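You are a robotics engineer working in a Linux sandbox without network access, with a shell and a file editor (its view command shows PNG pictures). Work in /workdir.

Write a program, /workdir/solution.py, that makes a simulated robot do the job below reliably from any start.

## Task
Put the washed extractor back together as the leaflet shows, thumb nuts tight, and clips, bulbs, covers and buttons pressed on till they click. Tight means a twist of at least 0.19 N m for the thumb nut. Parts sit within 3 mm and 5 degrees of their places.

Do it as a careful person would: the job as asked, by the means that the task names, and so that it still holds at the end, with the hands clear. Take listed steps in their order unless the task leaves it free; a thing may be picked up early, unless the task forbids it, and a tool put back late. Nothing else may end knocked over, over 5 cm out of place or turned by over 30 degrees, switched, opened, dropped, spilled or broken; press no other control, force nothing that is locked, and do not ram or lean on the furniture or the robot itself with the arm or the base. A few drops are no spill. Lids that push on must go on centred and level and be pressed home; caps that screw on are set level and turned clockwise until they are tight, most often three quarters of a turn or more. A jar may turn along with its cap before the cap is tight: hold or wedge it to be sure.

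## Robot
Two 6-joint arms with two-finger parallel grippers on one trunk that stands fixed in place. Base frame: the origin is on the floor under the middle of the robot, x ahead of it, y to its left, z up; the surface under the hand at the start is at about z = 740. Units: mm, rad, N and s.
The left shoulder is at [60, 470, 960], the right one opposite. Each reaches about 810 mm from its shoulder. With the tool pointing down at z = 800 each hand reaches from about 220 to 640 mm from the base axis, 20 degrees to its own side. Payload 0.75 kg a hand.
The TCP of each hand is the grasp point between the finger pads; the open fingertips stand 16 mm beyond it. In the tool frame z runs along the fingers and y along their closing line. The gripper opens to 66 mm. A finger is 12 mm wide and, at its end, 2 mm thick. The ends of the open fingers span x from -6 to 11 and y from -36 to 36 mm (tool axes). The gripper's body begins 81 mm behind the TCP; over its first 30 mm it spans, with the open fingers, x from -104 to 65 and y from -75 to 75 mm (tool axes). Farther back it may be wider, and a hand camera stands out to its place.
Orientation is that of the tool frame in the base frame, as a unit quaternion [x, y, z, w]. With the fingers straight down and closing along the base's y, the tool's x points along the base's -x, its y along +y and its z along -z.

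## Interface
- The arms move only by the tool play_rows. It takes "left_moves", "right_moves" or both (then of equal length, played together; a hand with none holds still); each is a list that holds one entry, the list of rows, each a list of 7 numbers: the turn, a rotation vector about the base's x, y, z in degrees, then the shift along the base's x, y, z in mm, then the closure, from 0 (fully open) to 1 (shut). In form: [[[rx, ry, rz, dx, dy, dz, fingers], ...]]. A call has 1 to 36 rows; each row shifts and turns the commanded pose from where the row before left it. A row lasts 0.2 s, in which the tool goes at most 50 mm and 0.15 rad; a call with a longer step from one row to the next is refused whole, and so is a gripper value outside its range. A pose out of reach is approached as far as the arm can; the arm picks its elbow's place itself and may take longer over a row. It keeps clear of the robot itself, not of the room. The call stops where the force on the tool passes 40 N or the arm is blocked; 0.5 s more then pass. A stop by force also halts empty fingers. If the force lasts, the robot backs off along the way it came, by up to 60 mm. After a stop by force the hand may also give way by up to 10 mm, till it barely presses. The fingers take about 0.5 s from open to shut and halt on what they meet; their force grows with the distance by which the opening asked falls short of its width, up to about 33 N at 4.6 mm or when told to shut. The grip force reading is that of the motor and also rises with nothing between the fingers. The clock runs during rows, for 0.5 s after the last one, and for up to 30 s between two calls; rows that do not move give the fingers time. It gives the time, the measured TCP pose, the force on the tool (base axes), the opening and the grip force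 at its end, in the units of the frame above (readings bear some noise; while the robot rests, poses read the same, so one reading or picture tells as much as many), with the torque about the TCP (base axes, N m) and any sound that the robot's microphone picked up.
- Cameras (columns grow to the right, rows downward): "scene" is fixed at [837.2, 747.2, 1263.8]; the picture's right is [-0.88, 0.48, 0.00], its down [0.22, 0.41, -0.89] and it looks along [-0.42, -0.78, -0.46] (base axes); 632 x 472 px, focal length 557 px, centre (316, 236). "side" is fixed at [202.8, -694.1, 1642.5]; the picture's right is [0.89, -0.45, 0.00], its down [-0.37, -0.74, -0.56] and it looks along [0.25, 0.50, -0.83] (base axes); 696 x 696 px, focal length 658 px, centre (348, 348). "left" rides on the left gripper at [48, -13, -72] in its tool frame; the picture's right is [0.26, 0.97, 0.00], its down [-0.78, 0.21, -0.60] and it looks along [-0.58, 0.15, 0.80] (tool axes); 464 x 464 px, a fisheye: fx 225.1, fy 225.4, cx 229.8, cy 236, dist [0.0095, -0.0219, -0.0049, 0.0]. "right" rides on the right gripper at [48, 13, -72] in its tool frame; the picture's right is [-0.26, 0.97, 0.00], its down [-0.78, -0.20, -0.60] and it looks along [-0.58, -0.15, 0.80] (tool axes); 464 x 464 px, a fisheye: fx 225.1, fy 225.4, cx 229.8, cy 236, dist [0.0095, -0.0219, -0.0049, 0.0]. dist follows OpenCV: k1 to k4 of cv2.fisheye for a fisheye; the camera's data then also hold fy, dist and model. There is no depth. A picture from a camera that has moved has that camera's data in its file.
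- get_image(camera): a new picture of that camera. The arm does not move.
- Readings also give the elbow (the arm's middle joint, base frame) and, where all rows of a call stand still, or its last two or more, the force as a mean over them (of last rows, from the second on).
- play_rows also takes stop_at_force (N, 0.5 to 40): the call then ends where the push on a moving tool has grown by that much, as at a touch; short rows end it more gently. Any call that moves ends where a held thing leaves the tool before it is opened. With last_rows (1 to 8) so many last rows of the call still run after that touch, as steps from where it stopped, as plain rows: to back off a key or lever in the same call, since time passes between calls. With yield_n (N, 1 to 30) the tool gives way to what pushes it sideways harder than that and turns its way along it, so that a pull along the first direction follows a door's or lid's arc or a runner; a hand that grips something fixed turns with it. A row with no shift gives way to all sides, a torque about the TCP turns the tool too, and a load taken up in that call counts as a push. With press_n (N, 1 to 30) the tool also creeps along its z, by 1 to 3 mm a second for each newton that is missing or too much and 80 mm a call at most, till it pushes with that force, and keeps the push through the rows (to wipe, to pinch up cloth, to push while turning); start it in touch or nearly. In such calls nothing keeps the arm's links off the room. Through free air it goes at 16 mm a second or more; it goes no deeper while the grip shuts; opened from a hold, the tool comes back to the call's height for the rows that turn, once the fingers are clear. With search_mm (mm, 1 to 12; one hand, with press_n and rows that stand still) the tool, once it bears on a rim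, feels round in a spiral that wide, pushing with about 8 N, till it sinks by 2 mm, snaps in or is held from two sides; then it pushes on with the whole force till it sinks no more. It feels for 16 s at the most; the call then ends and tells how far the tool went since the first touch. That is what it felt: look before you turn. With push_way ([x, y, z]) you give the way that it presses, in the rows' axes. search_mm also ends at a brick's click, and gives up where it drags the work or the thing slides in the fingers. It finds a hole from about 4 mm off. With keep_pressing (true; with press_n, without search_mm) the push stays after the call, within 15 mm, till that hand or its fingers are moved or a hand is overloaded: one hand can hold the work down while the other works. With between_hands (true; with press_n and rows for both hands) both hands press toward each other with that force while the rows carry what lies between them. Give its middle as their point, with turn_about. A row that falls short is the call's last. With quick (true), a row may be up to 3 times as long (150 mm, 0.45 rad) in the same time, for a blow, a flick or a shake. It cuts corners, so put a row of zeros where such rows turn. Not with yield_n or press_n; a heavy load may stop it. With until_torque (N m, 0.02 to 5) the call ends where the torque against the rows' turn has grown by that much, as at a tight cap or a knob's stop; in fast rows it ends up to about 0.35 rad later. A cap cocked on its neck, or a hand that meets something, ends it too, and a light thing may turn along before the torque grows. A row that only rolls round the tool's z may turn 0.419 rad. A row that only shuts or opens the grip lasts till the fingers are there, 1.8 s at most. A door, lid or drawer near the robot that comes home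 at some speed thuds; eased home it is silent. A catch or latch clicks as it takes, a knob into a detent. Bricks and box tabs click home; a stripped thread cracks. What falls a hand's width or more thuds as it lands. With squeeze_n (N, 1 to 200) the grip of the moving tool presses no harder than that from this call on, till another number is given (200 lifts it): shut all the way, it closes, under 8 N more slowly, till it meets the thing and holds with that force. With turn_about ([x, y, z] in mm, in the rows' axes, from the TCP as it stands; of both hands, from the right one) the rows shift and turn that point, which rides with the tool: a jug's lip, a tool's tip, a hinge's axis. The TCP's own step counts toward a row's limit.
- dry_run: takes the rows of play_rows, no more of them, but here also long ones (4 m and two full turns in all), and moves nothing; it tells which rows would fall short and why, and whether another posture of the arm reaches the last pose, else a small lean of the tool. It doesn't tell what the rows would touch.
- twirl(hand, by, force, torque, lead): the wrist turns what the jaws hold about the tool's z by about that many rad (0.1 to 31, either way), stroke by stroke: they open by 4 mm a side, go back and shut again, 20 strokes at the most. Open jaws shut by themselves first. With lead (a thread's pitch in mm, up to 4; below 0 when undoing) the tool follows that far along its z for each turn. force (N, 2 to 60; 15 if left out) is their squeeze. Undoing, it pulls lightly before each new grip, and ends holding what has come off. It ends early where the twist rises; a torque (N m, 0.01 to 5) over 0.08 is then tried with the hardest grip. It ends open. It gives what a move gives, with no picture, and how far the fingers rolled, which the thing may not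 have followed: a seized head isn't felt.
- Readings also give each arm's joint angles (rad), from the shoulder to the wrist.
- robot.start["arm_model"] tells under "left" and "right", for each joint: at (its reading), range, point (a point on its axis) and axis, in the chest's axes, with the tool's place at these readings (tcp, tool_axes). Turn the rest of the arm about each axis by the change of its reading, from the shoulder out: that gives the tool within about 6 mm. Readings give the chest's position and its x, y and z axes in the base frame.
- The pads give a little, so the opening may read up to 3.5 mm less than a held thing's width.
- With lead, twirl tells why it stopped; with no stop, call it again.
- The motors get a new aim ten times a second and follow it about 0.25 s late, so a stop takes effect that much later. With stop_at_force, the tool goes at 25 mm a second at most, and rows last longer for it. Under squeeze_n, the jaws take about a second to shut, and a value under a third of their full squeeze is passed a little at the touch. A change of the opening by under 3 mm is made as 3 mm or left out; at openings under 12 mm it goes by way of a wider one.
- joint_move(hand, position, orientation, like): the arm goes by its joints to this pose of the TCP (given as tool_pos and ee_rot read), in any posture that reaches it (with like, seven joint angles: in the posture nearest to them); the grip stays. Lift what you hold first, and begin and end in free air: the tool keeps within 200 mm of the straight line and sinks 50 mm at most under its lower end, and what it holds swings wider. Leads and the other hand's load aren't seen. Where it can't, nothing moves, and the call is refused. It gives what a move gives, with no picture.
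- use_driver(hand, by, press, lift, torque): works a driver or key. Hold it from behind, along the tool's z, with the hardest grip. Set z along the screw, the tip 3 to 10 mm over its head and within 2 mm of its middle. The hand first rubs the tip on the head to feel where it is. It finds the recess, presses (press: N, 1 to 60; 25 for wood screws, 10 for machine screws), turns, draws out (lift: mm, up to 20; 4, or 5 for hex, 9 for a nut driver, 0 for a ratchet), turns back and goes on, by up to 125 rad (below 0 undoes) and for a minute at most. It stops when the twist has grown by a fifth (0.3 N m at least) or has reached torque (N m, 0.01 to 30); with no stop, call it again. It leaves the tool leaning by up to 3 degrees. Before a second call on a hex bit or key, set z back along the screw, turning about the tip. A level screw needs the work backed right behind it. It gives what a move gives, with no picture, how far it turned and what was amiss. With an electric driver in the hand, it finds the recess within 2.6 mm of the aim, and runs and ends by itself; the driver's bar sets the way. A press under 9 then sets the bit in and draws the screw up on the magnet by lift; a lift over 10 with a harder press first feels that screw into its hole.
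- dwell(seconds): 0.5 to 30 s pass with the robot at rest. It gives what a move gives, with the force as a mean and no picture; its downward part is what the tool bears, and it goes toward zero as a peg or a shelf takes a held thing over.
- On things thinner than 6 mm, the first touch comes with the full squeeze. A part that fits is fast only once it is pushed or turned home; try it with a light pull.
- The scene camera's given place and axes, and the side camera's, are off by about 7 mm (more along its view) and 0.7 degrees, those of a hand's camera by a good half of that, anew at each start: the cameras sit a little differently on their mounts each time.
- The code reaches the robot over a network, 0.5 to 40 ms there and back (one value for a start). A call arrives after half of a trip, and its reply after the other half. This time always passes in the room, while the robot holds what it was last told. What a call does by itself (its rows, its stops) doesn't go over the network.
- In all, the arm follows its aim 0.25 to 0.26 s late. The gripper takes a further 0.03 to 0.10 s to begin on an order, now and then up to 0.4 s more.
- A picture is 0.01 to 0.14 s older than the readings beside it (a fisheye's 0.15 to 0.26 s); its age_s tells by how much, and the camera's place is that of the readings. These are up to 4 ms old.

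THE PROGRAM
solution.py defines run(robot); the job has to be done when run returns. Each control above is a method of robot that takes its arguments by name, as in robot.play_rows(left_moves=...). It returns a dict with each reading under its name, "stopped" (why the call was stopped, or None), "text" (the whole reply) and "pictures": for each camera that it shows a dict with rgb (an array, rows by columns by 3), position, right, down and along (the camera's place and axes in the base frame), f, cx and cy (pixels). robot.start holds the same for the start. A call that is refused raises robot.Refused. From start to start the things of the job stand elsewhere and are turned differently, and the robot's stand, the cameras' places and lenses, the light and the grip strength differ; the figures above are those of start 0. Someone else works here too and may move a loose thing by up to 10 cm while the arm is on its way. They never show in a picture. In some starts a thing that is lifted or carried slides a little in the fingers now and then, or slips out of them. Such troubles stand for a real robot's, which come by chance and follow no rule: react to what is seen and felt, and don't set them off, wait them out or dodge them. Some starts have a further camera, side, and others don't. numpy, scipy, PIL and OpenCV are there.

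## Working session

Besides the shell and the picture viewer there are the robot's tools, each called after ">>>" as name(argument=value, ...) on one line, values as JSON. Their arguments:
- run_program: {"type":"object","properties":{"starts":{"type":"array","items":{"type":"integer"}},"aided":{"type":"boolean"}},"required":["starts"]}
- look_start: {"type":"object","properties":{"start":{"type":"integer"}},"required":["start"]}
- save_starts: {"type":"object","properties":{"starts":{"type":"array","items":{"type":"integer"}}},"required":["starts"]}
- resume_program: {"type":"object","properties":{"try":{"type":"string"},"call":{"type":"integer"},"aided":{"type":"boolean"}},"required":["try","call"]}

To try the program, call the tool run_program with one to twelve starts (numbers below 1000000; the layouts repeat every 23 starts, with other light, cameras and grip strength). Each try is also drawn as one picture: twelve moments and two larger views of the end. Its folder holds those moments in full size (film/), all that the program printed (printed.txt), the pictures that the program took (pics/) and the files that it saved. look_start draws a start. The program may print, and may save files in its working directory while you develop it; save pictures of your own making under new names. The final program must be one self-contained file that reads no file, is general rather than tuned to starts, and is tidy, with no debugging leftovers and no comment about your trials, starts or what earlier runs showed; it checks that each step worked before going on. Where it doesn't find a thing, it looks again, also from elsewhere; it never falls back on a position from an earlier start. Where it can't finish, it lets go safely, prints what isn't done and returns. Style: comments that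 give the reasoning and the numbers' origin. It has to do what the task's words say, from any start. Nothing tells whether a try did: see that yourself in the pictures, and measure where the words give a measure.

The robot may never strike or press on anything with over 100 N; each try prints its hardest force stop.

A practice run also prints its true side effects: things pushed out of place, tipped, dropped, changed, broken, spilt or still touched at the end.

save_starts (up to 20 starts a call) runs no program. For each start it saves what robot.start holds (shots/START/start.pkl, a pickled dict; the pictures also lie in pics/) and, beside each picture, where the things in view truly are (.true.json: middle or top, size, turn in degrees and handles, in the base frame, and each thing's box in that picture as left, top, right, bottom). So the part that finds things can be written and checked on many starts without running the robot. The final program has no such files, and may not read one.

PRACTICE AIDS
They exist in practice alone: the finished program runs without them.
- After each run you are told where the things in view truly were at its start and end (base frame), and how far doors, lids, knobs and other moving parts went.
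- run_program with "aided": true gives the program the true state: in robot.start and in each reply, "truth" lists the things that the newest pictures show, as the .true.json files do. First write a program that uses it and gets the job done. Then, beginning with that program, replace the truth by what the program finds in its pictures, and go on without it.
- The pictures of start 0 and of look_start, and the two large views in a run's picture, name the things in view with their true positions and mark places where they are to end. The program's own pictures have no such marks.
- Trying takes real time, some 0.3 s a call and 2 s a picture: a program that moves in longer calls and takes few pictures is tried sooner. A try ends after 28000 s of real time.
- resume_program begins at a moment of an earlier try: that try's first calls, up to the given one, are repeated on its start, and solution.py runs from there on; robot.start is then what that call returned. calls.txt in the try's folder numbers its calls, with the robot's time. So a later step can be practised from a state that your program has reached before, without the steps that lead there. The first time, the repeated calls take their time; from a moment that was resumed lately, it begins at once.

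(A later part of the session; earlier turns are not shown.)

```bash
cd /workdir && cat src/35_parts.py src/40_arm.py
```

```text
# ----------------------------------------------------------------------------------------------
# The loose parts. Sizes are measured in the hand cameras' pictures; a part's origin is the middle
# of its foot.
# ----------------------------------------------------------------------------------------------

TRAY_FLOOR = 4.0
# Tones: mixes of red, green and blue in which a part is lighter than what lies round it. Those
# that sum to zero are blind to shadows.
YELLOWISH, REDDISH, GREENISH, BLUISH, TEAL = (1, 0, -1), (1, -1, 0), (-0.5, 1, -0.5), (0, -1, 1), (-1, 0.5, 0.5)
DARK, LIGHT, GREYISH = (-0.33, -0.33, -0.33), (1, 0, 0), (1, -0.5, 0)


class Kind:
    """solids: its shape; marks: edges on its upper side; face: points where it has its colour
    (red, green and blue in shares of 300); contrast: its tone against the table or a tray, in
    log units; period: the turn after which it looks the same, 0 if it is round."""

    def __init__(self, name, solids, marks, face, colour, tone, contrast, period=0.0, plain=()):
        self.name, self.solids, self.marks, self.face = name, [*solids, *plain], marks, face[:, :3]
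        self.colour, self.tone, self.contrast, self.period = np.array(colour), tone, contrast, period
        self.toned, self.plain = solids, plain  # the plain solids have another colour
        self.rims = np.vstack([s.rim(z) for s in self.solids for z in (s.low, s.high)])
        self.height, self.radius = self.rims[:, 2].max(), np.hypot(*self.rims[:, :2].T).max()

    def edges(self, picture, things=(), toned=True):
        """For a Fit: the outline, in the part's tone or in any change of colour, and the marks."""
        def in_view(T):
            eye = apply(inverse(T), picture.pose[:3, 3])
            groups = [(outline(self.toned, self.plain, eye), self.tone if toned else None)]
            groups += [(outline(self.plain, self.toned, eye), None)] if self.plain else []
            groups += [(marks[marks[:, 2] < eye[2] - 15], tone) for marks, tone in self.marks]
            return [(E[picture.unhidden(apply(T, E[:, :3]), things)], tone) for E, tone in groups if len(E)]

        return in_view

    def evidence(self, picture, edges, T, shifts):
        """For each shift of the part at T: how many of its edge samples show their contrast, and
        how many are in view."""
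        shown = count = np.zeros(len(shifts))
        for samples, tone in edges(T):
            strength, free = picture.strengths(T, samples, shifts, tone, self.contrast)
            shown, count = shown + (free * strength).sum(1), count + free.sum(1)
        return shown, count

    def locate(self, picture, edges, guesses, shifts, fit, odds=None):
        """The best fit from the places where the edges show best; edge fitting alone would catch
        on a mesh or a tray's rim. `fit` refines a pose; `odds` tells how much support an unlikely
        one has to have beyond the others."""
        def score(T, shifts=np.zeros((1, 3))):
            shown, count = self.evidence(picture, edges, T, shifts)
            return shown - (0.35 + (odds(T) if odds else 0)) * count

        scores = [score(T, shifts) for T in guesses]
        fits = [fit(shifted(guesses[i], shifts[scores[i].argmax()])) for i in np.argsort([-s.max() for s in scores])[:3]]
        return max(fits, key=lambda f: score(f.pose)[0] + 0.5 * f.support * f.count)

    def clearness(self, picture, edges, fit):
        """From 0 to 1: how well a fit's edges lie on those of the picture, and show their
        contrast. A mesh frays a third of them."""
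        shown, count = self.evidence(picture, edges, fit.pose, np.zeros((1, 3)))
        frayed = any(tone is MESH for _, tone in self.marks)
        return float(min(1, fit.support * min(1, shown[0] / max(0.85 * count[0], 1)) * (1.45 if frayed else 1)))

    def likeness(self, picture, T, things=()):
        """From 0 to 1: how well the colour fits."""
        spots = apply(T, self.face)
        spots = spots[picture.sees(spots, things)]
        if len(spots) < 3:
            return 0.0
        colour = np.median(picture.sample(picture.raw, picture.pixels(spots)), 0) / picture.cast + 1e-3
        if norm(self.colour - 100) < 10 and (colour.mean() < 2.2 * picture.black) != (self.tone is DARK):
            return 0.0  # black parts are up to 1.7 times as light as the fingers, grey ones 2.8 times or more
        allowed = 7 + 0.2 * norm(self.colour - 100)
        return float(np.exp(-0.5 * (norm(300 * colour / colour.sum() - self.colour) / allowed) ** 2))


def button(name, colour, tone, contrast):
    return Kind(name + " button", [Cylinder(10, 0, 18)], [(circle(0, 0, 18, 10), None)], circle(0, 0, 18, 4), colour, tone, contrast)


EARS = [(0, -65), (0, 65)]
SPOKES = np.vstack([line(rot_z(a) @ (20, side, 3), rot_z(a) @ (50, side, 3)) for a in np.arange(8) * 45 * DEG for side in (-1.3, 1.3)])
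IMPELLER = Kind("impeller", [Cylinder(50, 0, 28)], [(np.vstack([circle(0, 0, 28, 41, 5), circle(0, 0, 18, 11), circle(0, 0, 18, 3.2)]), None)],
                circle(0, 0, 28, 45), (63, 93, 143), BLUISH, 0.3)
GUARD = Kind("guard", [Cylinder(57, 0, 3), Cylinder(10, 3, 20)] + [Cylinder(11, 0, 3, *e) for e in EARS],
             [(np.vstack([circle(0, 0, 20, 10)] + [circle(*e, 3, 3.4) for e in EARS]), None)], circle(0, 0, 20, 5), (101, 100, 99), REDDISH, 0.12, np.pi)
CHARCOAL = Kind("charcoal filter", [Box(34, 55, 0, 8), Box(4, 19.5, 8, 23)], [(rectangle(0, 0, 8, 29.3, 50.5), MESH)], rectangle(0, 0, 8, 22, 42), (97, 98, 105), DARK, 0.7, np.pi)
GREASE = Kind("grease filter", [Box(40, 55, 0, 5), Box(4, 22, 5, 22)], [(rectangle(0, 0, 5, 34.7, 49.9), MESH)], rectangle(0, 0, 5, 26, 42), (97, 99, 104), GREYISH, 0.15, np.pi)
CUP = Kind("grease cup", [Box(30.2, 17.1, 27, 30.5, corner=6.5), Box(28.3, 16.7, 0, 27, corner=6.5)],
           [(hole(Box(27.4, 14.1, 0, 0, corner=2.5).rim(31.8)), LIGHT)], rectangle(0, 0, 30, 27, 14), (150, 100, 50), YELLOWISH, 0.6, np.pi)
NUT = Kind("thumb nut", [Cylinder(12.4, 3.5, 15), Cylinder(7.5, 0, 3.5)], [(hole(circle(0, 0, 15, 3.15)), LIGHT), (circle(0, 0, 15, 12.4), None)], circle(0, 0, 15, 7.5), (134, 112, 54), YELLOWISH, 0.6)
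CLIP = Kind("clip", [Cylinder(14.5, 0, 2.5), Cylinder(7.8, 2.5, 19)], [], circle(0, 0, 19, 4), (97, 98, 105), DARK, 0.6)
BULB = Kind("bulb", [Cylinder(8.1, 9.4, 24.3), Cylinder(6.7, 24.3, 26.6), Cylinder(5.2, 26.6, 28.8)], [(circle(0, 0, 28.8, 5), None)],
            np.vstack([circle(0, 0, z, 3) for z in (15, 21)]), (122, 112, 66), YELLOWISH, 0.4, plain=[Cylinder(6.1, 0, 9.4)])
COVER = Kind("lamp cover", [Cylinder(21.5, 0, 35)], [(circle(0, 0, 35, 21.5), None)], circle(0, 0, 35, 12), (96, 100, 104), LIGHT, 0.25)
BUTTONS = {"red": button("red", (182, 61, 57), REDDISH, 0.7), "green": button("green", (82, 141, 77), GREENISH, 0.35),
           "yellow": button("yellow", (145, 123, 33), YELLOWISH, 0.9)}
PALE = (GUARD, GREASE, COVER, *BUTTONS.values())  # their tone doesn't tell them from the body
COUNTS = {IMPELLER: 1, GUARD: 1, CHARCOAL: 2, GREASE: 2, CUP: 1, NUT: 3, CLIP: 2, BULB: 2, COVER: 2, **{b: 1 for b in BUTTONS.values()}}


def aligned(kind, T, like):
    """Of the poses in which the part looks as at T, the one turned most nearly like another."""
    D = T[:3, :3].T @ like[:3, :3]
    spin = np.arctan2(D[1, 0] - D[0, 1], D[0, 0] + D[1, 1])
    return T @ pose(rot_z(spin - wrap(spin, kind.period) if kind.period else spin))


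class Sighting:
    def __init__(self, kind, T, merit):
        self.kind, self.pose, self.merit = kind, T, merit

    @property
    def middle(self):
        return apply(self.pose, (0, 0, self.kind.height / 2))


def is_lying(T):
    return bool(abs(T[2, 2]) < 0.5)


def lying(kind, middle, yaw, floor):
    """A round part on its side, its top toward yaw; its x points down."""
    R = rot_z(yaw) @ rot_y(np.pi / 2)
    return pose(R, np.array([*middle[:2], floor + kind.radius]) - R[:, 2] * kind.height / 2)


def floor_under(picture, middle, radius):
    """The trays are teal; the table is grey."""
    ring = circle(middle[0], middle[1], TABLE, radius + 4)[:, :3]
    colour = picture.sample(picture.raw, picture.pixels(ring[picture.sees(ring)])) / picture.cast
    return TABLE + TRAY_FLOOR * (len(colour) > 0 and np.mean(colour[:, 1] > 1.11 * colour[:, 0]) > 0.4)


class PlanView:
    """A picture laid on a level plane a little over the table, in logs of its colours."""
    STEP = 2.5

    def __init__(self, picture, height, around, span, things):
        self.grid = level_grid(around[:2] - span, around[:2] + span, TABLE + height, self.STEP)
        uv = picture.pixels(self.grid)
        self.logs = np.log(picture.sample(picture.raw, uv) / picture.cast + 15)
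        self.free = picture.sample(picture.free, uv).astype(np.float32)
        for solids, T in things:
            back = inverse(T)
            self.free.flat[hidden(solids, apply(back, self.grid.reshape(-1, 3)), apply(back, picture.pose[:3, 3]))] = 0

    def blobs(self, kind, mix):
        """Places and turns at which a band just inside the part's footprint is lighter in a mix
        of the colours than a band just outside."""
        skip = 2 if kind.radius > 40 else 1
        tone, free = (self.logs @ np.array(mix, np.float32))[::skip, ::skip], self.free[::skip, ::skip].copy()
        best, turn = np.zeros_like(tone), np.zeros_like(tone)
        for yaw, bands in footprints(kind, skip * self.STEP):
            means = []
            for band in bands:
                total, share = (cv2.filter2D(a, -1, band, borderType=cv2.BORDER_CONSTANT) for a in (tone * free, free))
                means.append(np.where(share > 0.5, total / np.maximum(share, 0.5), np.nan))
            score = np.nan_to_num(means[0] - means[1]) / kind.contrast
            best, turn = np.maximum(best, score), np.where(score > best, yaw, turn)
        peaks = np.argwhere((best > 0.45) & (best == cv2.dilate(best, np.ones((9, 9)))))
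        return [(self.grid[skip * i, skip * j], turn[i, j]) for i, j in sorted(peaks, key=lambda ij: -best[tuple(ij)])[:6]]


@functools.cache
def footprints(kind, step):
    half, out = step * np.ceil((kind.radius + 9) / step), []
    window = level_grid((-half, -half), (half + 1, half + 1), 0, step)
    for yaw in np.arange(0, kind.period + 1e-3, 10 * DEG)[:18]:
        off = np.min([s.beside(window.reshape(-1, 3) @ rot_z(yaw)) for s in kind.solids], 0).reshape(window.shape[:2])
        out.append((yaw, [(band / band.sum()).astype(np.float32) for band in ((off < -1) & (off > -7), (off > 3) & (off < 9))]))
    return out


def spread_out(span, step, first, second):
    """Shifts on a round grid in the plane of two directions."""
    a, b = np.mgrid[-span:span + 0.01:step, -span:span + 0.01:step].reshape(2, -1, 1)
    return (a * first + b * second)[np.hypot(a, b)[:, 0] <= span]


def fit_resting(picture, kind, guess, things, span=0.0, turns=(0,), leeway=1.0):
    """Fit a part that rests on a level surface, whose height is known to a millimetre or two. It
    may lie so many mm from the guess, turned by about one of these degrees. Where the part is
    expected, its colour gets some leeway."""
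    spins, edges, middle = kind.period > 0 or is_lying(guess), kind.edges(picture, things, kind is not GUARD), apply(guess, (0, 0, kind.height / 2))
    spread = [10, 10, 1.2, 0.3 * DEG, 0.3 * DEG, (20 if spins else 0.1) * DEG]

    def fit(T):
        return Fit(picture, T, edges, (4, 3, 2) if span else (7, 4, 3, 2), T, spread, doubt=0.3)

    guesses = [turned(guess, rot_z(a * DEG), middle) for a in (turns if spins else (0,))]
    best = kind.locate(picture, edges, guesses, spread_out(span, 1.5, *np.eye(3)[:2]), fit) if span else fit(guess)
    in_view = picture.sees(apply(best.pose, kind.rims[:, :3]), things).mean()
    return Sighting(kind, best.pose, kind.clearness(picture, edges, best) * min(1, leeway * kind.likeness(picture, best.pose, things)) * min(1, 1.3 * in_view))


def guard_spin(picture, T, things):
    """By how much the guard is turned about its axis against T; the pads let it spin on its round
    knob. From near by, its spokes help the ears to tell."""
    def edges(S):
        return GUARD.edges(picture, things, False)(S) + [(SPOKES[picture.unhidden(apply(S, SPOKES[:, :3]), [(GUARD.solids[1:2], S), *things])], None)]

    def fit(S):
        return Fit(picture, S, edges, (4, 3, 2, 2), S, [2, 2, 2, 2 * DEG, 2 * DEG, 3 * DEG], doubt=0.3)

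    spins = [T @ pose(rot_z(a * DEG)) for a in range(-30, 31, 2)]
    return gap(T, GUARD.locate(picture, edges, spins, spread_out(3, 1, *T[:3, :2].T), fit, lambda S: 0.1 * abs(gap(T, S)[5])).pose)[5]


def fit_held(picture, kind, guess, pad, body, pushed):
    """Fit a part between the pads. It can slide there and pivot about their closing line, but
    hardly move otherwise; it is taken to have stayed as it was unless the picture says it hasn't.
    A small part pivots only when it is pushed, and its outline tells only a wide angle."""
    things = [(BODY, body)]
    if kind is CHARCOAL:  # a dark well's rim and ledge look just like its outline
        picture = picture.without([apply(body, rectangle(*well, z, half, 57.15)[:, :3]) for well in WELLS for z, half in ((0, 42), (-7, 36))])
    edges, axes, wide = kind.edges(picture, things, kind not in PALE), picture.tool[:3, :3], kind.radius > 25

    def fit(T, slide=3.0, pivot=4.0 if wide else 1.0):
        return Fit(picture, T, edges, (4, 3, 2, 2), T, [slide, 0.7, slide, 0.7 * DEG, pivot * DEG, 1.2 * DEG], axes, doubt=0.3)

    def odds(T):
        return 5 * norm(gap(guess, T)[3:]) / kind.radius

    if kind is GUARD:
        guess = guess @ pose(rot_z(guard_spin(picture, guess, things)))
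    still = fit(guess, 1.0, 2.5 if wide else 1.0)
    if still.support > 0.88:
        return still
    angles = range(-48, 49, 4) if wide else [a for a in range(-48, 49, 6) if a == 0 or pushed and abs(a) > 15]
    pivots = [turned(guess, from_rotvec(axes[:, 1] * a * DEG), pad) for a in angles]
    moved = kind.locate(picture, edges, pivots, spread_out(10.5, 1.5, axes[:, 0], axes[:, 2]), fit, odds)
    return moved if moved.support > still.support + 0.07 + odds(moved.pose) else still


def detect(picture, kinds, around, span, things):
    """The parts of these kinds that the picture shows within a span of a place, each with a merit."""
    out, plans = [], {}
    for kind in kinds:
        height = 5 if kind.solids[0].high < 10 else 18 if kind.solids[0].high >= 28 else 10
        if height not in plans:
            plans[height] = PlanView(picture, height, around, span, things)
        mixes = [kind.tone] + [LIGHT] * (kind is GUARD)  # on the grey table it differs in lightness alone
        for middle, yaw in (blob for mix in mixes for blob in plans[height].blobs(kind, mix)):
            floor = floor_under(picture, middle, kind.radius)
            upright = pose(rot_z(yaw), [*middle[:2], floor])
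            if kind is BULB:  # the blob is its glass alone
                guesses = [(lying(kind, middle, 0, floor), 6, range(0, 360, 20)), (upright, 9, (0,))]
            else:  # the cup is so tall and the guard so open that their blobs tell little
                guesses = [(upright, *{CUP: (12, range(0, 180, 12)), GUARD: (6, range(0, 180, 9))}.get(kind, (0, (0,))))]
            out += [fit_resting(picture, kind, T, things, off, turns) for T, off, turns in guesses if kind.likeness(picture, T, things) > 0.05]
    for sighting in out:  # on its side, seen from its end, a bulb looks much as if it stood
        sighting.merit *= 0.65 if sighting.kind is BULB and not is_lying(sighting.pose) else 1
    return [s for s in out if s.merit > 0.25]


# ----------------------------------------------------------------------------------------------
# One arm: readings, pictures and motion
# ----------------------------------------------------------------------------------------------

FULL_OPENING = 66.0
PAD = np.array([4.0, 0.0, 12.0])  # the point of the tool that is brought onto a part's axis
SQUEEZE = 30  # N, a little under the gripper's full force
STIFFNESS = 1000 * np.array([90, 240, 310, 55, 140, 100])  # of the joints in N mm a radian, from how a pushing tool gives way
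# A finger in the tool frame, y counted outward from its pad: two convex pieces, and three edges
# of its outline with the background on their left. Measured in the hand cameras' pictures.
BLADE = np.array([(-0.8, 0, 16), (9, 0, 16), (9, 2, 16), (-0.8, 2, 16), (-21, 6, -40), (18, 23, -30), (18, 5, -30),
                  (-29, 10, -64), (14, 28, -52)])
KNUCKLE = np.array([(x, y, z) for y in (6, 28) for x, z in ((20, -37), (25, -43), (27, -49), (15, -78), (-27, -75))])
FINGER_EDGES = np.vstack([line((-15.1, 4.0, -23.2), (-0.8, 0, 16), 2.5), line((-0.8, 0, 16), (9, 0, 16), 1),
                          line((9, 2, 16), (14.5, 14.3, -11.6), 2.5)])


def both_fingers(points, opening):
    one = points + [0, opening / 2, 0]
    return one, one * [1, -1, 1]


class Arm:
    def __init__(self, robot, name):
        self.robot, self.name, self.side = robot, name, 1 if name == "left" else -1
        start = robot.start
        self.kin = Kinematics(start["arm_model"][name], np.array(start["chest position"]).round())
        self.offsets = np.zeros(6)  # true joint angles less the read ones
        self.slack = np.zeros(6)  # where in its dead band each joint's command stands
        self.load = np.zeros(6)  # how much farther it stands, to make the tool push
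        self.closure, self.sounds = 0.0, ""
        self.failed = []  # tool poses at which something went wrong
        self.cast = np.ones(3, np.float32)
        heading = self.side * 5 * DEG  # parked high over its own side, out of the other arm's way
        self.parking = pose(tool_axes(heading, 0), self.kin.shoulder + 330 * toward(heading) + 30 * UP)
        self.read(start)
        self.given_mount = inverse(self.kin.forward(self.q)) @ Picture(start["pictures"][name]).given
        self.mount = self.given_mount.copy()  # the camera's true pose in the tool frame

    def read(self, reply):
        name = self.name
        self.q = self.kin.solve(pose(Rotation.from_quat(reply[name + "_ee_rot"]).as_matrix(), reply[name + "_tool_pos"]))
        self.width = reply[name + "_width"]
        self.force = np.array(reply[name + "_wrist_force"])
        self.reply = reply
        self.sounds += "".join(text for text in reply["text"].splitlines() if text.startswith("heard"))

    @property
    def pose(self):
        return self.kin.forward(self.q + self.offsets)

    # ---- pictures

    def look(self):
        self.read(self.robot.dwell(seconds=0.6))  # a picture is up to 0.26 s old, and the arm creeps on after a move
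        return self.develop(Picture(self.robot.get_image(camera=self.name)["pictures"][self.name]))

    def develop(self, picture, margin=2):
        """Give a picture its true pose and strike out the fingers, with a margin in pixels."""
        if not hasattr(picture, "q"):
            picture.q, picture.width = self.kin.solve(picture.given @ inverse(self.given_mount)), self.width
        picture.tool = self.kin.forward(picture.q + self.offsets)
        picture.pose, picture.cast = picture.tool @ self.mount, self.cast
        covered = np.zeros_like(picture.disc)
        covered[415:] = 1  # the gripper's rail
        for piece in (*both_fingers(BLADE, picture.width), *both_fingers(KNUCKLE, picture.width)):
            P = apply(inverse(self.mount), piece)
            P = P[cv2.convexHull((P[:, :2] / np.maximum(P[:, 2:], 1)).astype(np.float32), returnPoints=False)[:, 0]]
            border = np.linspace(P, np.roll(P, -1, 0), 6, endpoint=False, axis=1).reshape(-1, 3)
            cv2.fillPoly(covered, [np.round(picture.project(border)).astype(np.int32)], 1)
        picture.free = picture.disc & (1 - cv2.dilate(covered, np.ones((2 * margin + 1,) * 2, np.uint8)))
        picture.black = np.median(picture.raw[:415][(picture.disc & covered)[:415] > 0])  # the fingers tell the exposure
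        return picture

    def fit_fingers(self, pictures):
        """Where the open fingers stand before the camera. In the mean of many pictures they alone
        stay sharp. The mount is off by some millimetres, but hardly turned."""
        view, mean = copy.copy(pictures[0]), np.mean([p.pale() for p in pictures], 0)
        view.pose, view.free = self.given_mount, view.disc
        one = FINGER_EDGES + [0, view.width / 2, 0, 0, 0, 0]
        edges = [(np.vstack([one, one * [1, -1, 1, -1, 1, -1]]), mean)]
        fits = [Fit(view, pose(p=shift), lambda T: edges, (14, 10, 7, 5, 3, 2, 2), pose(), [5] * 3 + [0.2 * DEG] * 3)
                for shift in np.vstack([np.zeros(3), 5 * np.eye(3), -5 * np.eye(3)])]
        return max(fits, key=lambda fit: fit.support)

    # ---- motion

    def play(self, rows, **options):
        self.read(self.robot.play_rows(**{self.name + "_moves": [rows]}, **options))
        return self.reply

    def still(self, count):
        return [[0, 0, 0, 0, 0, 0, self.closure]] * count

    def rows(self, A, B):
        shift, turn = B[:3, 3] - A[:3, 3], to_rotvec(B[:3, :3] @ A[:3, :3].T)
        n = int(max(norm(shift) / 49, norm(turn) / 0.148)) + 1  # a row may go 50 mm and 0.15 rad
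        return [[*(turn / DEG / n).tolist(), *(shift / n).tolist(), self.closure]] * n

    def dead_band(self):
        """Half the angle by which a joint's command can move before friction lets the joint
        follow: the least that quick reversals show, as making up for more sets the arm hunting.
        The shoulder's grows with its load; the elbow's fades as the arm stretches."""
        wrist = self.kin.wrist(self.pose)
        shoulder, elbow = 0.55 + 0.2 * (norm(wrist[:2]) - 450) / 150, np.interp(norm(wrist), (490, 590), (0.25, 0))
        return np.array([0.13, shoulder, elbow, 0.05, 0.05, 0.15]) * DEG

    def command(self, q):
        """The pose to ask for so that the joints come to read q: the arm's weight bends the
        shoulder, the elbow and the wrist by so many degrees."""
        T, axes, _ = self.kin.links(q)
        reach, lever = norm(self.kin.wrist(T)[:2]), axes[4] @ np.cross(UP, T[:3, 2])
        return self.kin.forward(q - np.array([0, 1.13 + 0.41 * (reach - 450) / 150, 0.55, 0, 0.5 * lever, 0]) * DEG)

    def drive(self, goals, rest=1, forces=None, **options):
        """Take the arm through true joint angles, pushing with a force at each if any is given;
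        tells whether it got through. Each joint's command runs ahead of the joint by its dead
        band, so that the joint turns round when the path does; that of a joint which is to stay
        goes to the middle of the band, where small errors don't move it."""
        band, start, q, slack, rows = self.dead_band(), self.q, self.q + self.load, self.slack, []
        if forces is not None:
            goals = [goal + self.kin.jacobian(goal, apply(self.kin.forward(goal), PAD))[:3].T @ force / STIFFNESS for goal, force in zip(goals, forces)]
        command = self.command(q + slack)
        for goal in np.array(goals) - self.offsets:
            slack = np.where(np.abs(goal - q) > 0.05 * DEG, np.sign(goal - q) * np.maximum(band, slack * np.sign(goal - q)), 0.6 * slack)
            q, target = goal, self.command(goal + slack)
            rows += self.rows(command, target)
            command = target
        rows += self.still(rest)
        for first in range(0, len(rows), 36):
            if self.play(rows[first:first + 36], **options)["stopped"]:
                self.slack = self.load = np.zeros(6)  # after a stop the command is the measured pose
                return False
        self.load = (q - self.q) * (forces is not None)
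        stuck = (np.abs(self.q - start) < 0.12 * DEG) & (forces is None)
        self.slack = np.where(stuck, np.clip(slack + q - self.q, -2 * band - 0.2 * DEG, 2 * band + 0.2 * DEG), np.clip(slack, -band, band))
        return True

    def follow(self, path, **options):
        return self.drive([self.kin.solve(T) for T in path], **options)

    def line(self, T, step=25.0, **options):
        return self.follow(self.kin.straight(self.pose, T, step), **options)

    def swing(self, T, **options):
        return self.follow(self.kin.swing(self.pose, T), **options)

    def steer(self, T, point, **options):
        """A short move that brings a point of the tool to where it would be at T. The waist and
        the shoulder stick most, so the wrist takes up small errors by leaning a little."""
        now = self.pose
        rise = (apply(T, point) - apply(now, point))[2]
        base = raised(now, rise) if abs(rise) > 1.5 else now
        error = np.r_[apply(T, point) - apply(base, point), to_rotvec(T[:3, :3] @ base[:3, :3].T)]
        if norm(error[:3]) > 4 or norm(error[3:]) > 2 * DEG:
            return self.line(T, 12, **options)
        q = self.kin.solve(base)
        weights = 1 / np.array([0.25, 0.25, 0.7, 1.2 * DEG, 1.2 * DEG, 0.5 * DEG])
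        ease = np.array([0.15, 0.3 if abs(rise) > 3 else 0.1, 0.5, 2, 2, 1]) * DEG
        A = weights[:, None] * self.kin.jacobian(q, apply(base, point)) * ease
        step = ease * np.linalg.solve(A.T @ A + np.eye(6), A.T @ (weights * error))
        return self.drive(np.linspace(self.q + self.offsets, q + step, int(abs(rise) / 10) + 2)[1:], **options)

    def settle(self, T, point, within=1.0, tries=4):
        """Correct by the readings until the point is within so many mm sideways, twice that in height."""
        for _ in range(tries):
            near = norm((apply(T, point) - apply(self.pose, point)) * [1, 1, 0.5]) < within and norm(gap(self.pose, T)[3:]) < 1.5 * DEG
            if near or not self.steer(T, point):
                break

    def press(self, force):
        """Push straight down with so many N. Merely aiming lower would also push sideways, as hard
        as downward when the hand leans."""
        self.drive([self.q + self.offsets] * 8, 3, np.linspace(0, -force * UP, 9)[1:])

    def relax(self):
        """Stop pushing, or the hand would drop when it opens. The joints' friction keeps a few N up."""
        self.play(self.rows(self.command(self.q + self.slack + self.load), self.command(self.q)) + self.still(1))
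        self.slack = self.load = np.zeros(6)

    def feel(self, span):
        """Push down lightly, feeling round for a hole within so many mm."""
        if not self.play(self.still(5), press_n=8, push_way=[0, 0, -1], search_mm=span)["stopped"]:
            self.play(self.still(5), press_n=1, push_way=[0, 0, -1])
        self.slack = self.load = np.zeros(6)

    def preset(self, opening):
        """The opening for the moves to come."""
        self.closure = float(np.clip(1 - opening / FULL_OPENING, 0, 1))

    def open(self, opening, rest=3):
        self.preset(opening)
        self.play(self.still(rest))

    def shut(self, squeeze=SQUEEZE):
        self.preset(0)
        self.play(self.still(4), squeeze_n=squeeze)

    def within_reach(self, T, spare=24):
        """T, drawn toward the shoulder as far as needed."""
        while self.kin.reach_left(T) < spare:
            T = shifted(T, -4 * toward(self.kin.bearing(T[:3, 3])))
        return T

    @property
    def parked(self):
        return norm(gap(self.pose, self.parking)[:3]) < 40

    def park(self):
        if not self.parked:
            self.swing(self.parking)


def calibrate(arms, views, fingers, body):
    """Joint offsets, camera mounts and the body's pose that explain the views, each an arm, a
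    picture and the body's pose in the camera. The spreads are what the readings are off by."""
    noise = np.array([0.6] * 3 + [0.15 * DEG] * 3)
    spread = np.array([1, 1, 1, 2.5, 2.5, 2.5]) * DEG
    units = np.array([1, 1, 1, DEG, DEG, DEG])

    def adopt(x):
        for arm, own in zip(arms, x[4:].reshape(2, 12)):
            arm.offsets = own[:6] * spread
            arm.mount = inverse(fingers[arm].pose @ small(own[6:] * units)) @ arm.given_mount
        return pose(rot_z(yaw_of(body) + x[3] * DEG), [*(body[:2, 3] + x[:2]), TABLE + BODY_HEIGHT + x[2]])

    def misfit(x):
        back = inverse(adopt(x))
        out = [gap(inverse(M), back @ arm.kin.forward(p.q + arm.offsets) @ arm.mount) / noise for arm, p, M in views]
        for arm, own in zip(arms, x[4:].reshape(2, 12)):
            out += [own[:6], (own[6:] * units) @ np.linalg.cholesky(fingers[arm].information)]
        return np.concatenate(out + [x[:4] / [50, 50, 3, 10]])

    return adopt(least_squares(misfit, np.zeros(28), loss="soft_l1", f_scale=2).x)
```

```bash
cd /workdir && cat src/75_steps.py src/80_carry.py
```

```text
# ----------------------------------------------------------------------------------------------
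# The leaflet's steps
# ----------------------------------------------------------------------------------------------

class Seat:
    """Where a part belongs in the body's frame, and the heights of its foot: it meets what guides
    it at `mouth`, its own weight takes it down to `rest`, and it ends at `depth`. A part that is
    well guided may be let go higher by one of the `lifts`."""

    def __init__(self, kind, place, mouth, rest, depth=None, lifts=(0,)):
        self.kind, self.place, self.mouth, self.rest, self.lifts = kind, np.array(place), mouth, rest, lifts
        self.depth = rest if depth is None else depth
        self.slop = max(2.5, 0.25 * (mouth - rest))  # from so much higher it can only drop home

    def at(self, z):
        return pose(p=(*self.place, z))


GUARD_SEAT = Seat(GUARD, FAN, 14, 0)
STEPS = [[Seat(IMPELLER, FAN, 0, -36, lifts=(0, 8, 16))],
         [Seat(NUT, FAN, -6, -12.5, -18.5)],
         [GUARD_SEAT],
         [Seat(NUT, stud, 14, 9, 3) for stud in STUDS],
         [Seat(CHARCOAL, well, 0, -32.5, lifts=(0, 10, 20)) for well in WELLS],
         [Seat(GREASE, well, 0, -7) for well in WELLS],
         [Seat(CLIP, peg, 11, 1, 0) for peg in PEGS],
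         [Seat(BULB, socket, 9, 1, 0) for socket in SOCKETS],
         [Seat(COVER, socket, 6, 1, 0) for socket in SOCKETS],
         [Seat(CUP, POCKET, 0, -18)],
         *([Seat(BUTTONS[colour], disc, 11, 1, 0)] for colour, disc in DISCS.items())]
CLICKING = (CLIP, BULB, COVER, *BUTTONS.values())


# ----------------------------------------------------------------------------------------------
# Handling one part
# ----------------------------------------------------------------------------------------------

class Setback(Exception):
    """Something didn't work out; the hands are empty and the step can be planned anew."""


class GiveUp(Exception):
    """The job can't be finished."""


class Carry:
    """One move of a part: picked up, brought along, and set down or put into its seat."""

    def __init__(self, job, part, move):
        self.job, self.scene, self.part, self.kind = job, job.scene, part, part.kind
        self.move, self.arm, self.seat = move, move.arm, move.seat
        self.body = job.scene.body  # as this arm sees it, which makes up for the errors of its readings
        self.hold = None  # the part's pose in the tool frame
        self.bias = np.zeros(3)  # added to the aim after the part has caught on one side of its seat
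        self.pushed = False  # whether it has been pushed against something

    # ---- taking

    def find(self, span):
        """Look for the loose part within so many mm of where it was last seen, then round about."""
        part, picture, things = self.part, self.arm.look(), self.scene.things(self.part)
        turns = [a + b for a in range(-20, 21, 10) for b in (0, 180)] if is_lying(part.pose) else range(-10, 11, 5)
        seen = fit_resting(picture, self.kind, part.pose, things, span, turns, leeway=3)
        if seen.merit < 0.6:
            others = [p for p in self.scene.loose if p is not part and p.kind is self.kind]
            near = [s for s in detect(picture, [self.kind], part.middle, 160, things) if s.merit > 0.45 and not any(overlap(s, p) for p in others)]
            seen = max([seen, *near], key=lambda s: s.merit)
        before, now = part.pose, aligned(self.kind, seen.pose, part.pose)
        note(self.arm, picture, "find", (self.kind, seen.pose), merit=seen.merit, moved=gap(before, now))
        if seen.merit < 0.35:
            self.arm.failed.append(self.move.pick.tool)
            self.job.lose(part, part.middle, "isn't where it was")
        part.pose = now
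        if norm(gap(before, now) * [1, 1, 1, 60, 60, 60]) > 14:
            raise Setback(f"the {self.kind.name} has moved")

    def pick(self):
        arm, part, grip = self.arm, self.part, self.move.pick
        aim = inverse(part.pose) @ grip.tool
        arm.preset(grip.opening)
        self.job.travel(arm, raised(grip.tool, 75))
        self.find(12)
        arm.line(raised(part.pose @ aim, 28))
        arm.settle(raised(part.pose @ aim, 28), PAD, 3.0, 1)
        self.find(6)
        self.close_on(part.pose @ aim)
        self.taken_at = arm.pose
        arm.line(raised(arm.pose, 26))
        self.check_hold()

    def take_in_place(self, z):
        """Grip the part where it stands in its seat, at this height."""
        arm, grip = self.arm, self.move.pick
        arm.preset(grip.opening)
        self.job.travel(arm, raised(grip.tool, 35))
        self.inspect(z)
        tool = self.body @ self.seat.at(z) @ inverse(self.move.goal) @ grip.tool
        arm.steer(raised(tool, 15), PAD)
        self.close_on(tool, self.body @ self.seat.at(z))

    def close_on(self, tool, T=None):
        """Grip the part, which is at T or where it was last seen."""
        arm, grip = self.arm, self.move.pick
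        arm.steer(tool, PAD)
        arm.settle(tool, PAD, 1.0, 3)
        straightened = turned(self.part.pose if T is None else T, rot_z(grip.askew), apply(tool, PAD))
        self.hold = inverse(tool) @ straightened
        self.hold[[0, 2], 3] = (inverse(arm.pose) @ straightened)[[0, 2], 3]  # the pads centre it along y
        missed = norm(apply(tool, PAD) - apply(arm.pose, PAD))
        if missed < 5:
            if abs(grip.askew) > 20 * DEG:
                arm.shut(6)  # a hard squeeze would shoot it out before it has turned
            arm.shut()
        note(arm, None, "grip", off=gap(tool, arm.pose), missed=missed, width=arm.width, want=grip.width)
        if missed >= 5 or not -5 < arm.width - grip.width < 2 + 12 * abs(grip.askew):  # the pads give by up to 3.5 mm
            arm.failed.append(grip.tool)
            self.let_go(grip.opening)
            raise Setback(f"no good grip on the {self.kind.name}")

    def check_hold(self):
        if self.arm.width < 0.5 * self.move.pick.width:
            self.job.lose(self.part, apply(self.arm.pose, PAD), "slipped out")

    def let_go(self, opening):
        self.arm.open(opening)
        self.arm.line(raised(self.arm.pose, 35))

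    # ---- carrying

    def bring(self, tool):
        self.job.travel(self.arm, tool, apply(self.hold, self.kind.rims[::3, :3]), self.part)
        self.check_hold()

    def look(self):
        """The part's pose in the fingers and the body's, from one picture; gives the angle by
        which the part has pivoted since the last look."""
        picture, before = self.arm.look(), self.hold
        fit = fit_held(picture, self.kind, picture.tool @ before, apply(picture.tool, PAD), self.body, self.pushed)
        self.hold = inverse(picture.tool) @ fit.pose
        turn = to_rotvec(self.hold[:3, :3] @ before[:3, :3].T)
        note(self.arm, picture, "sight", (self.kind, fit.pose), held=fit.support, slid=np.r_[apply(self.hold @ inverse(before), PAD) - PAD, turn], w=self.arm.width)
        if self.seat:
            self.see_body(picture, fit.pose)
        return abs(turn[1])

    def see_body(self, picture, T):
        """Take the body's pose from a picture in which the part is at T."""
        seen = self.job.see_body(picture, [(self.kind.solids, T)] + self.scene.covers(self.part))
        self.body = self.body if seen is None else seen

    def allows(self, tool):
        """Whether the hand can get to a pose that differs from the planned one."""
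        points = hand_cloud(round(self.move.pick.width))[0]
        return self.arm.kin.spare(tool) >= 0 and self.scene.obstacles(self.part).room(apply(tool, points), -1) >= 0

    def set_down(self, planned, goal, opening):
        """Leave the part at a resting place; level, if the hand can lean as that needs."""
        arm, middle = self.arm, (0, 0, self.kind.height / 2)
        self.bring(raised(planned, 30))
        self.look()
        tool = aligned(self.kind, goal, planned @ self.hold) @ inverse(self.hold)
        if not self.allows(tool):
            tool = shifted(planned, apply(goal, middle) - apply(planned @ self.hold, middle))
            tool = raised(tool, apply(goal, self.kind.rims[:, :3])[:, 2].min() - apply(tool @ self.hold, self.kind.rims[:, :3])[:, 2].min())
        arm.steer(raised(tool, 8), PAD)
        arm.settle(raised(tool, 8), PAD, 2.0, 1)
        for _ in range(2):  # a little too low, so that the part doesn't drop when the fingers open
            arm.steer(raised(tool, -2), PAD)
        note(arm, None, "rest", off=gap(tool, arm.pose), lean=np.degrees(gap(planned, tool)[3:]))
        self.check_hold()
        self.part.pose = shifted(goal, (apply(arm.pose @ self.hold, middle) - apply(goal, middle)) * [1, 1, 0])
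        self.let_go(opening)

    # ---- fitting

    def tool_at(self, z):
        seat = shifted(self.body @ self.seat.at(z), self.bias)
        return aligned(self.kind, seat, self.move.place.tool @ self.hold) @ inverse(self.hold)

    def offset(self):
        """The foot's offset from the seat's axis and its height over the top face, by the readings."""
        return (inverse(self.body @ self.seat.at(0)) @ self.arm.pose @ self.hold)[:3, 3]

    def aim(self, z, within=None, tries=0):
        if self.arm.steer(self.tool_at(z), self.hold[:3, 3], rest=2):
            self.arm.settle(self.tool_at(z), self.hold[:3, 3], within, tries)
        self.check_hold()

    def lower(self, depth):
        """Go down step by step, steering, till the part is at a depth or stops; tells which."""
        z, stalls = self.offset()[2], 0
        while z > depth + 1.5 and stalls < 2:  # once, it may just be the shoulder that sticks
            before, aim = z, max(z - (10 if z < self.seat.mouth - 11 else 5), depth - 1.5)
            self.aim(aim)
            z = self.offset()[2]
            note(self.arm, None, "lower", at=self.offset())
            stalls += before - z < min(2.5, 0.5 * (before - aim))
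        return z < depth + self.seat.slop

    def caught(self):
        """Whether the part has caught on one side of its seat. The hand doesn't feel that, as the
        part pivots in the fingers. The next aim is then nearer to the other side."""
        wide = self.kind.radius > 25
        if not (wide or self.pushed) or self.look() < (2.5 if wide else 12) * DEG:
            return False
        away = (self.arm.pose @ self.hold)[:3, 2] * [1, 1, 0]
        self.bias = self.bias + 1.5 * wide * away / (norm(away) + 1e-9)
        return True

    def offer(self, insist):
        """From over the seat, put the part in; tells whether it went in. Unless told to insist,
        a part that stands on the very mouth isn't pushed."""
        arm, seat = self.arm, self.seat
        depth = seat.rest + self.move.place.lift
        self.aim(seat.mouth + 3, 0.8, 5)
        note(arm, None, "offered", at=self.offset(), bias=self.bias)
        self.lower(max(depth, seat.mouth - 5))
        if self.caught() or (self.offset()[2] > seat.mouth - 1.5 and not insist):
            return False
        if not self.lower(depth) or self.kind is NUT:  # a nut has to sit square on its thread
            self.pushed |= self.offset()[2] > seat.mouth - 3
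            arm.feel(3)
            self.check_hold()
            note(arm, None, "searched", at=self.offset())
            if self.offset()[2] < seat.mouth - 3:
                self.lower(depth)
        if self.clicked:
            return True
        if self.caught():
            return False
        off = self.offset()
        return seat.depth - 4 < off[2] < depth + seat.slop and norm(off[:2]) < 4.5

    def insert(self):
        """Tells whether the part went into its seat."""
        arm, seat = self.arm, self.seat
        self.bring(self.tool_at(seat.mouth + 30))
        arm.sounds, deepest = "", seat.rest + self.move.place.lift
        for attempt in range(5):
            if attempt:
                arm.line(raised(arm.pose, seat.mouth + 30 - self.offset()[2]))
            self.look()
            if self.allows(self.tool_at(deepest)):
                self.aim(seat.mouth + 12, 2.0, 3)
                if self.kind is CHARCOAL:  # so near the well, too little of it can be told from the rim
                    self.see_body(arm.look(), arm.pose @ self.hold)
                else:
                    self.look()
            if not self.allows(self.tool_at(deepest)):
                break
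            if self.offer(insist=attempt > 0):
                return True
        arm.failed.append(self.move.place.tool)
        return False

    @property
    def clicked(self):
        return self.arm.sounds.rfind("snap") > self.arm.sounds.rfind("pop")

    def press_home(self):
        """Push fits take up to 30 N; the joints' friction eats a few."""
        for force in (20, 27, 33):
            if not self.clicked:
                self.arm.press(force)
                note(self.arm, None, "pressed", by=force, at=self.offset(), F=self.arm.force, w=self.arm.width)
        self.arm.relax()
        note(self.arm, None, "relaxed", at=self.offset(), F=self.arm.force)

    def inspect(self, z):
        """See the part in its seat, at about this height; gives the height seen, or None if the
        part doesn't sit there."""
        picture, kind, seat = self.arm.look(), self.kind, self.seat
        self.see_body(picture, self.body @ seat.at(z))
        guess, things = self.body @ seat.at(z), [(BODY, self.body)] + self.scene.covers(self.part)
        play = 2.5 if kind.period else 1
        fit = Fit(picture, guess, kind.edges(picture, things, kind not in PALE), (6, 4, 3, 2), guess, [play, play, 4, 0.01, 0.01, 0.02], doubt=0.3)
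        askew = kind is GUARD and abs(guard_spin(picture, guess, things)) > 6 * DEG  # its ears then lie beside the studs
        height = (inverse(self.body) @ fit.pose)[2, 3]
        note(self.arm, picture, "inspect", (kind, fit.pose), self.body, at=gap(guess, fit.pose)[:3], want=float(z), sup=fit.support, n=fit.count, truth=guess)
        return height if fit.support > 0.4 and not askew else None


class Screwing(Carry):
    """Turning a thumb nut down, stroke by stroke. Its thread has a pitch of 1 mm and six turns;
    it is tight some 15 degrees after it has come down. The fingers then slip on it at about
    0.35 N m, so a stroke too many does no harm."""
    FIRM = 0.27  # N m; the joints' friction alone reads up to 0.22

    def __init__(self, job, nut, sweep, seat, z):
        super().__init__(job, nut, Move(sweep.arm, Grip(0, None, 0), Grip(0, None, 0), None, seat))
        self.sweep, self.z, self.heading, self.turned = sweep, z, sweep.high, 0.0
        self.hold = inverse(raised(grasp(NUT, 0, sweep.tilt), 2))  # the fingertips stay clear of the guard's ears

    def tool(self, heading, lift=0.0):
        return pose(rot_z(heading * DEG), apply(self.body, (*self.seat.place, self.z + lift))) @ inverse(self.hold)

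    def turn_to(self, heading, lift):
        count = int(abs(heading - self.heading) / 8) + 2
        self.arm.follow([self.tool(h, lift) for h in np.linspace(self.heading, heading, count)[1:]])
        self.heading = heading

    def twist(self):
        """The torque on the hand about the nut's axis, N m."""
        arm = self.arm
        lever = (arm.pose[:3, 3] - apply(self.body, (*self.seat.place, 0))) / 1000
        return arm.reply[arm.name + "_wrist_torque"][2] + np.cross(lever, arm.force)[2]

    def stroke(self, high, low, lift):
        """Go back to one heading, so many mm over the nut, and turn it clockwise to another. Gives
        the twist that is left at the end, or None if the fingers didn't have the nut."""
        arm, twist = self.arm, None
        self.turn_to(high, lift)
        seen = self.inspect(self.z)
        if seen is not None:
            self.z = np.clip(0.7 * self.z + 0.3 * seen, self.seat.depth, self.seat.rest)
        if lift:
            arm.steer(self.tool(high, 14), PAD)
        arm.settle(self.tool(high), PAD, 0.8, 3)
        arm.settle(self.tool(high), PAD, 2.0, 4)
        before = self.offset() - self.z * UP
        if norm(before[:2]) < 3.5 and abs(before[2]) < 4:
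            arm.shut()
            if seen is None and arm.width < NUT.radius:
                self.let_go(Sweep.OPENING)
                self.job.lose(self.part, apply(arm.pose, PAD), "has come off its stud")
            if self.holds_nut:
                self.z = max(self.seat.depth, self.z - (high - low) / 360)
                self.turn_to(low, -1)
                twist = self.twist() if self.holds_nut else None
            note(arm, None, "stroke", by=high - low, z=float(self.z), before=before, after=self.offset(), twist=twist, F=arm.force, w=arm.width)
            arm.open(Sweep.OPENING, 2)
        note(arm, None, "free" if twist is not None else "MISS", twist=self.twist(), before=before)
        return twist

    @property
    def holds_nut(self):
        return abs(self.arm.width - 2 * NUT.radius) < 4

    def tighten(self):
        """Tells whether the nut ended down and tight. Strokes are short near the end, where the
        hand would otherwise roll off the nut."""
        sweep, turns = self.sweep, self.z - self.seat.depth
        self.arm.preset(Sweep.OPENING)
        self.job.travel(self.arm, self.tool(sweep.high, 30))
        middle, lift, firm, misses = (sweep.high + sweep.low) / 2, 30, 0, 0.0
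        while firm < 3 and self.turned < turns + 1.5 and misses < 4:
            half = min(sweep.high - middle, max(22.5, 180 * (turns - 0.4 - self.turned)))
            twist = self.stroke(middle + half, middle - half, lift)
            lift, misses = (30, misses + 1) if twist is None else (0, max(0, misses - 0.5))
            if twist is not None:
                self.turned += half / 180
                firm += self.turned > turns - 0.4 and twist > self.FIRM
        self.let_go(Sweep.OPENING)
        note(self.arm, None, "TIGHT", turned=float(self.turned), firm=firm, misses=misses, z=float(self.z))
        if misses < 4 and self.z < self.seat.depth + 1.5:
            return True
        self.arm.failed.append(self.tool(middle))
        return False


class Pulling(Carry):
    """Sliding the body over the table by the knob of its guard."""

    def slide(self, shift):
        """The arm is too soft to follow a line under load, so the force that it takes is fed
        forward, and corrected by how far each step gets."""
        arm, way, force = self.arm, shift / norm(shift), 12.0
        self.take_in_place(self.seat.depth)
        start, width = arm.pose, arm.width
        for _ in range(int(norm(shift) / 2) + 10):
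            gone = (arm.pose[:3, 3] - start[:3, 3]) @ way
            if gone > norm(shift) - 3 or arm.width < width - 2 or arm.pose[2, 3] > start[2, 3] + 5:
                break  # there, or the fingers are coming off the knob
            ahead = shifted(start, (gone + 20) * way)
            target = shifted(ahead, 0.7 * (arm.pose[:3, 3] - ahead[:3, 3]) * [1, 1, 0])
            arm.drive([arm.kin.solve(target)], 0, [force * way])
            step = (arm.pose[:3, 3] - start[:3, 3]) @ way - gone
            note(arm, None, "pull", force=force, step=step, off=arm.pose[:3, 3] - start[:3, 3], turn=np.degrees(gap(start, arm.pose)[3:]), F=arm.force, w=arm.width)
            force = np.clip(force + 0.4 * (5 - step), 0, 30)
        arm.relax()
        self.scene.body = shifted(self.body, gone * way)
        if gone < norm(shift) - 10:
            arm.failed.append(start)
        self.let_go(self.move.pick.opening)
        self.job.find_body(arm)
```

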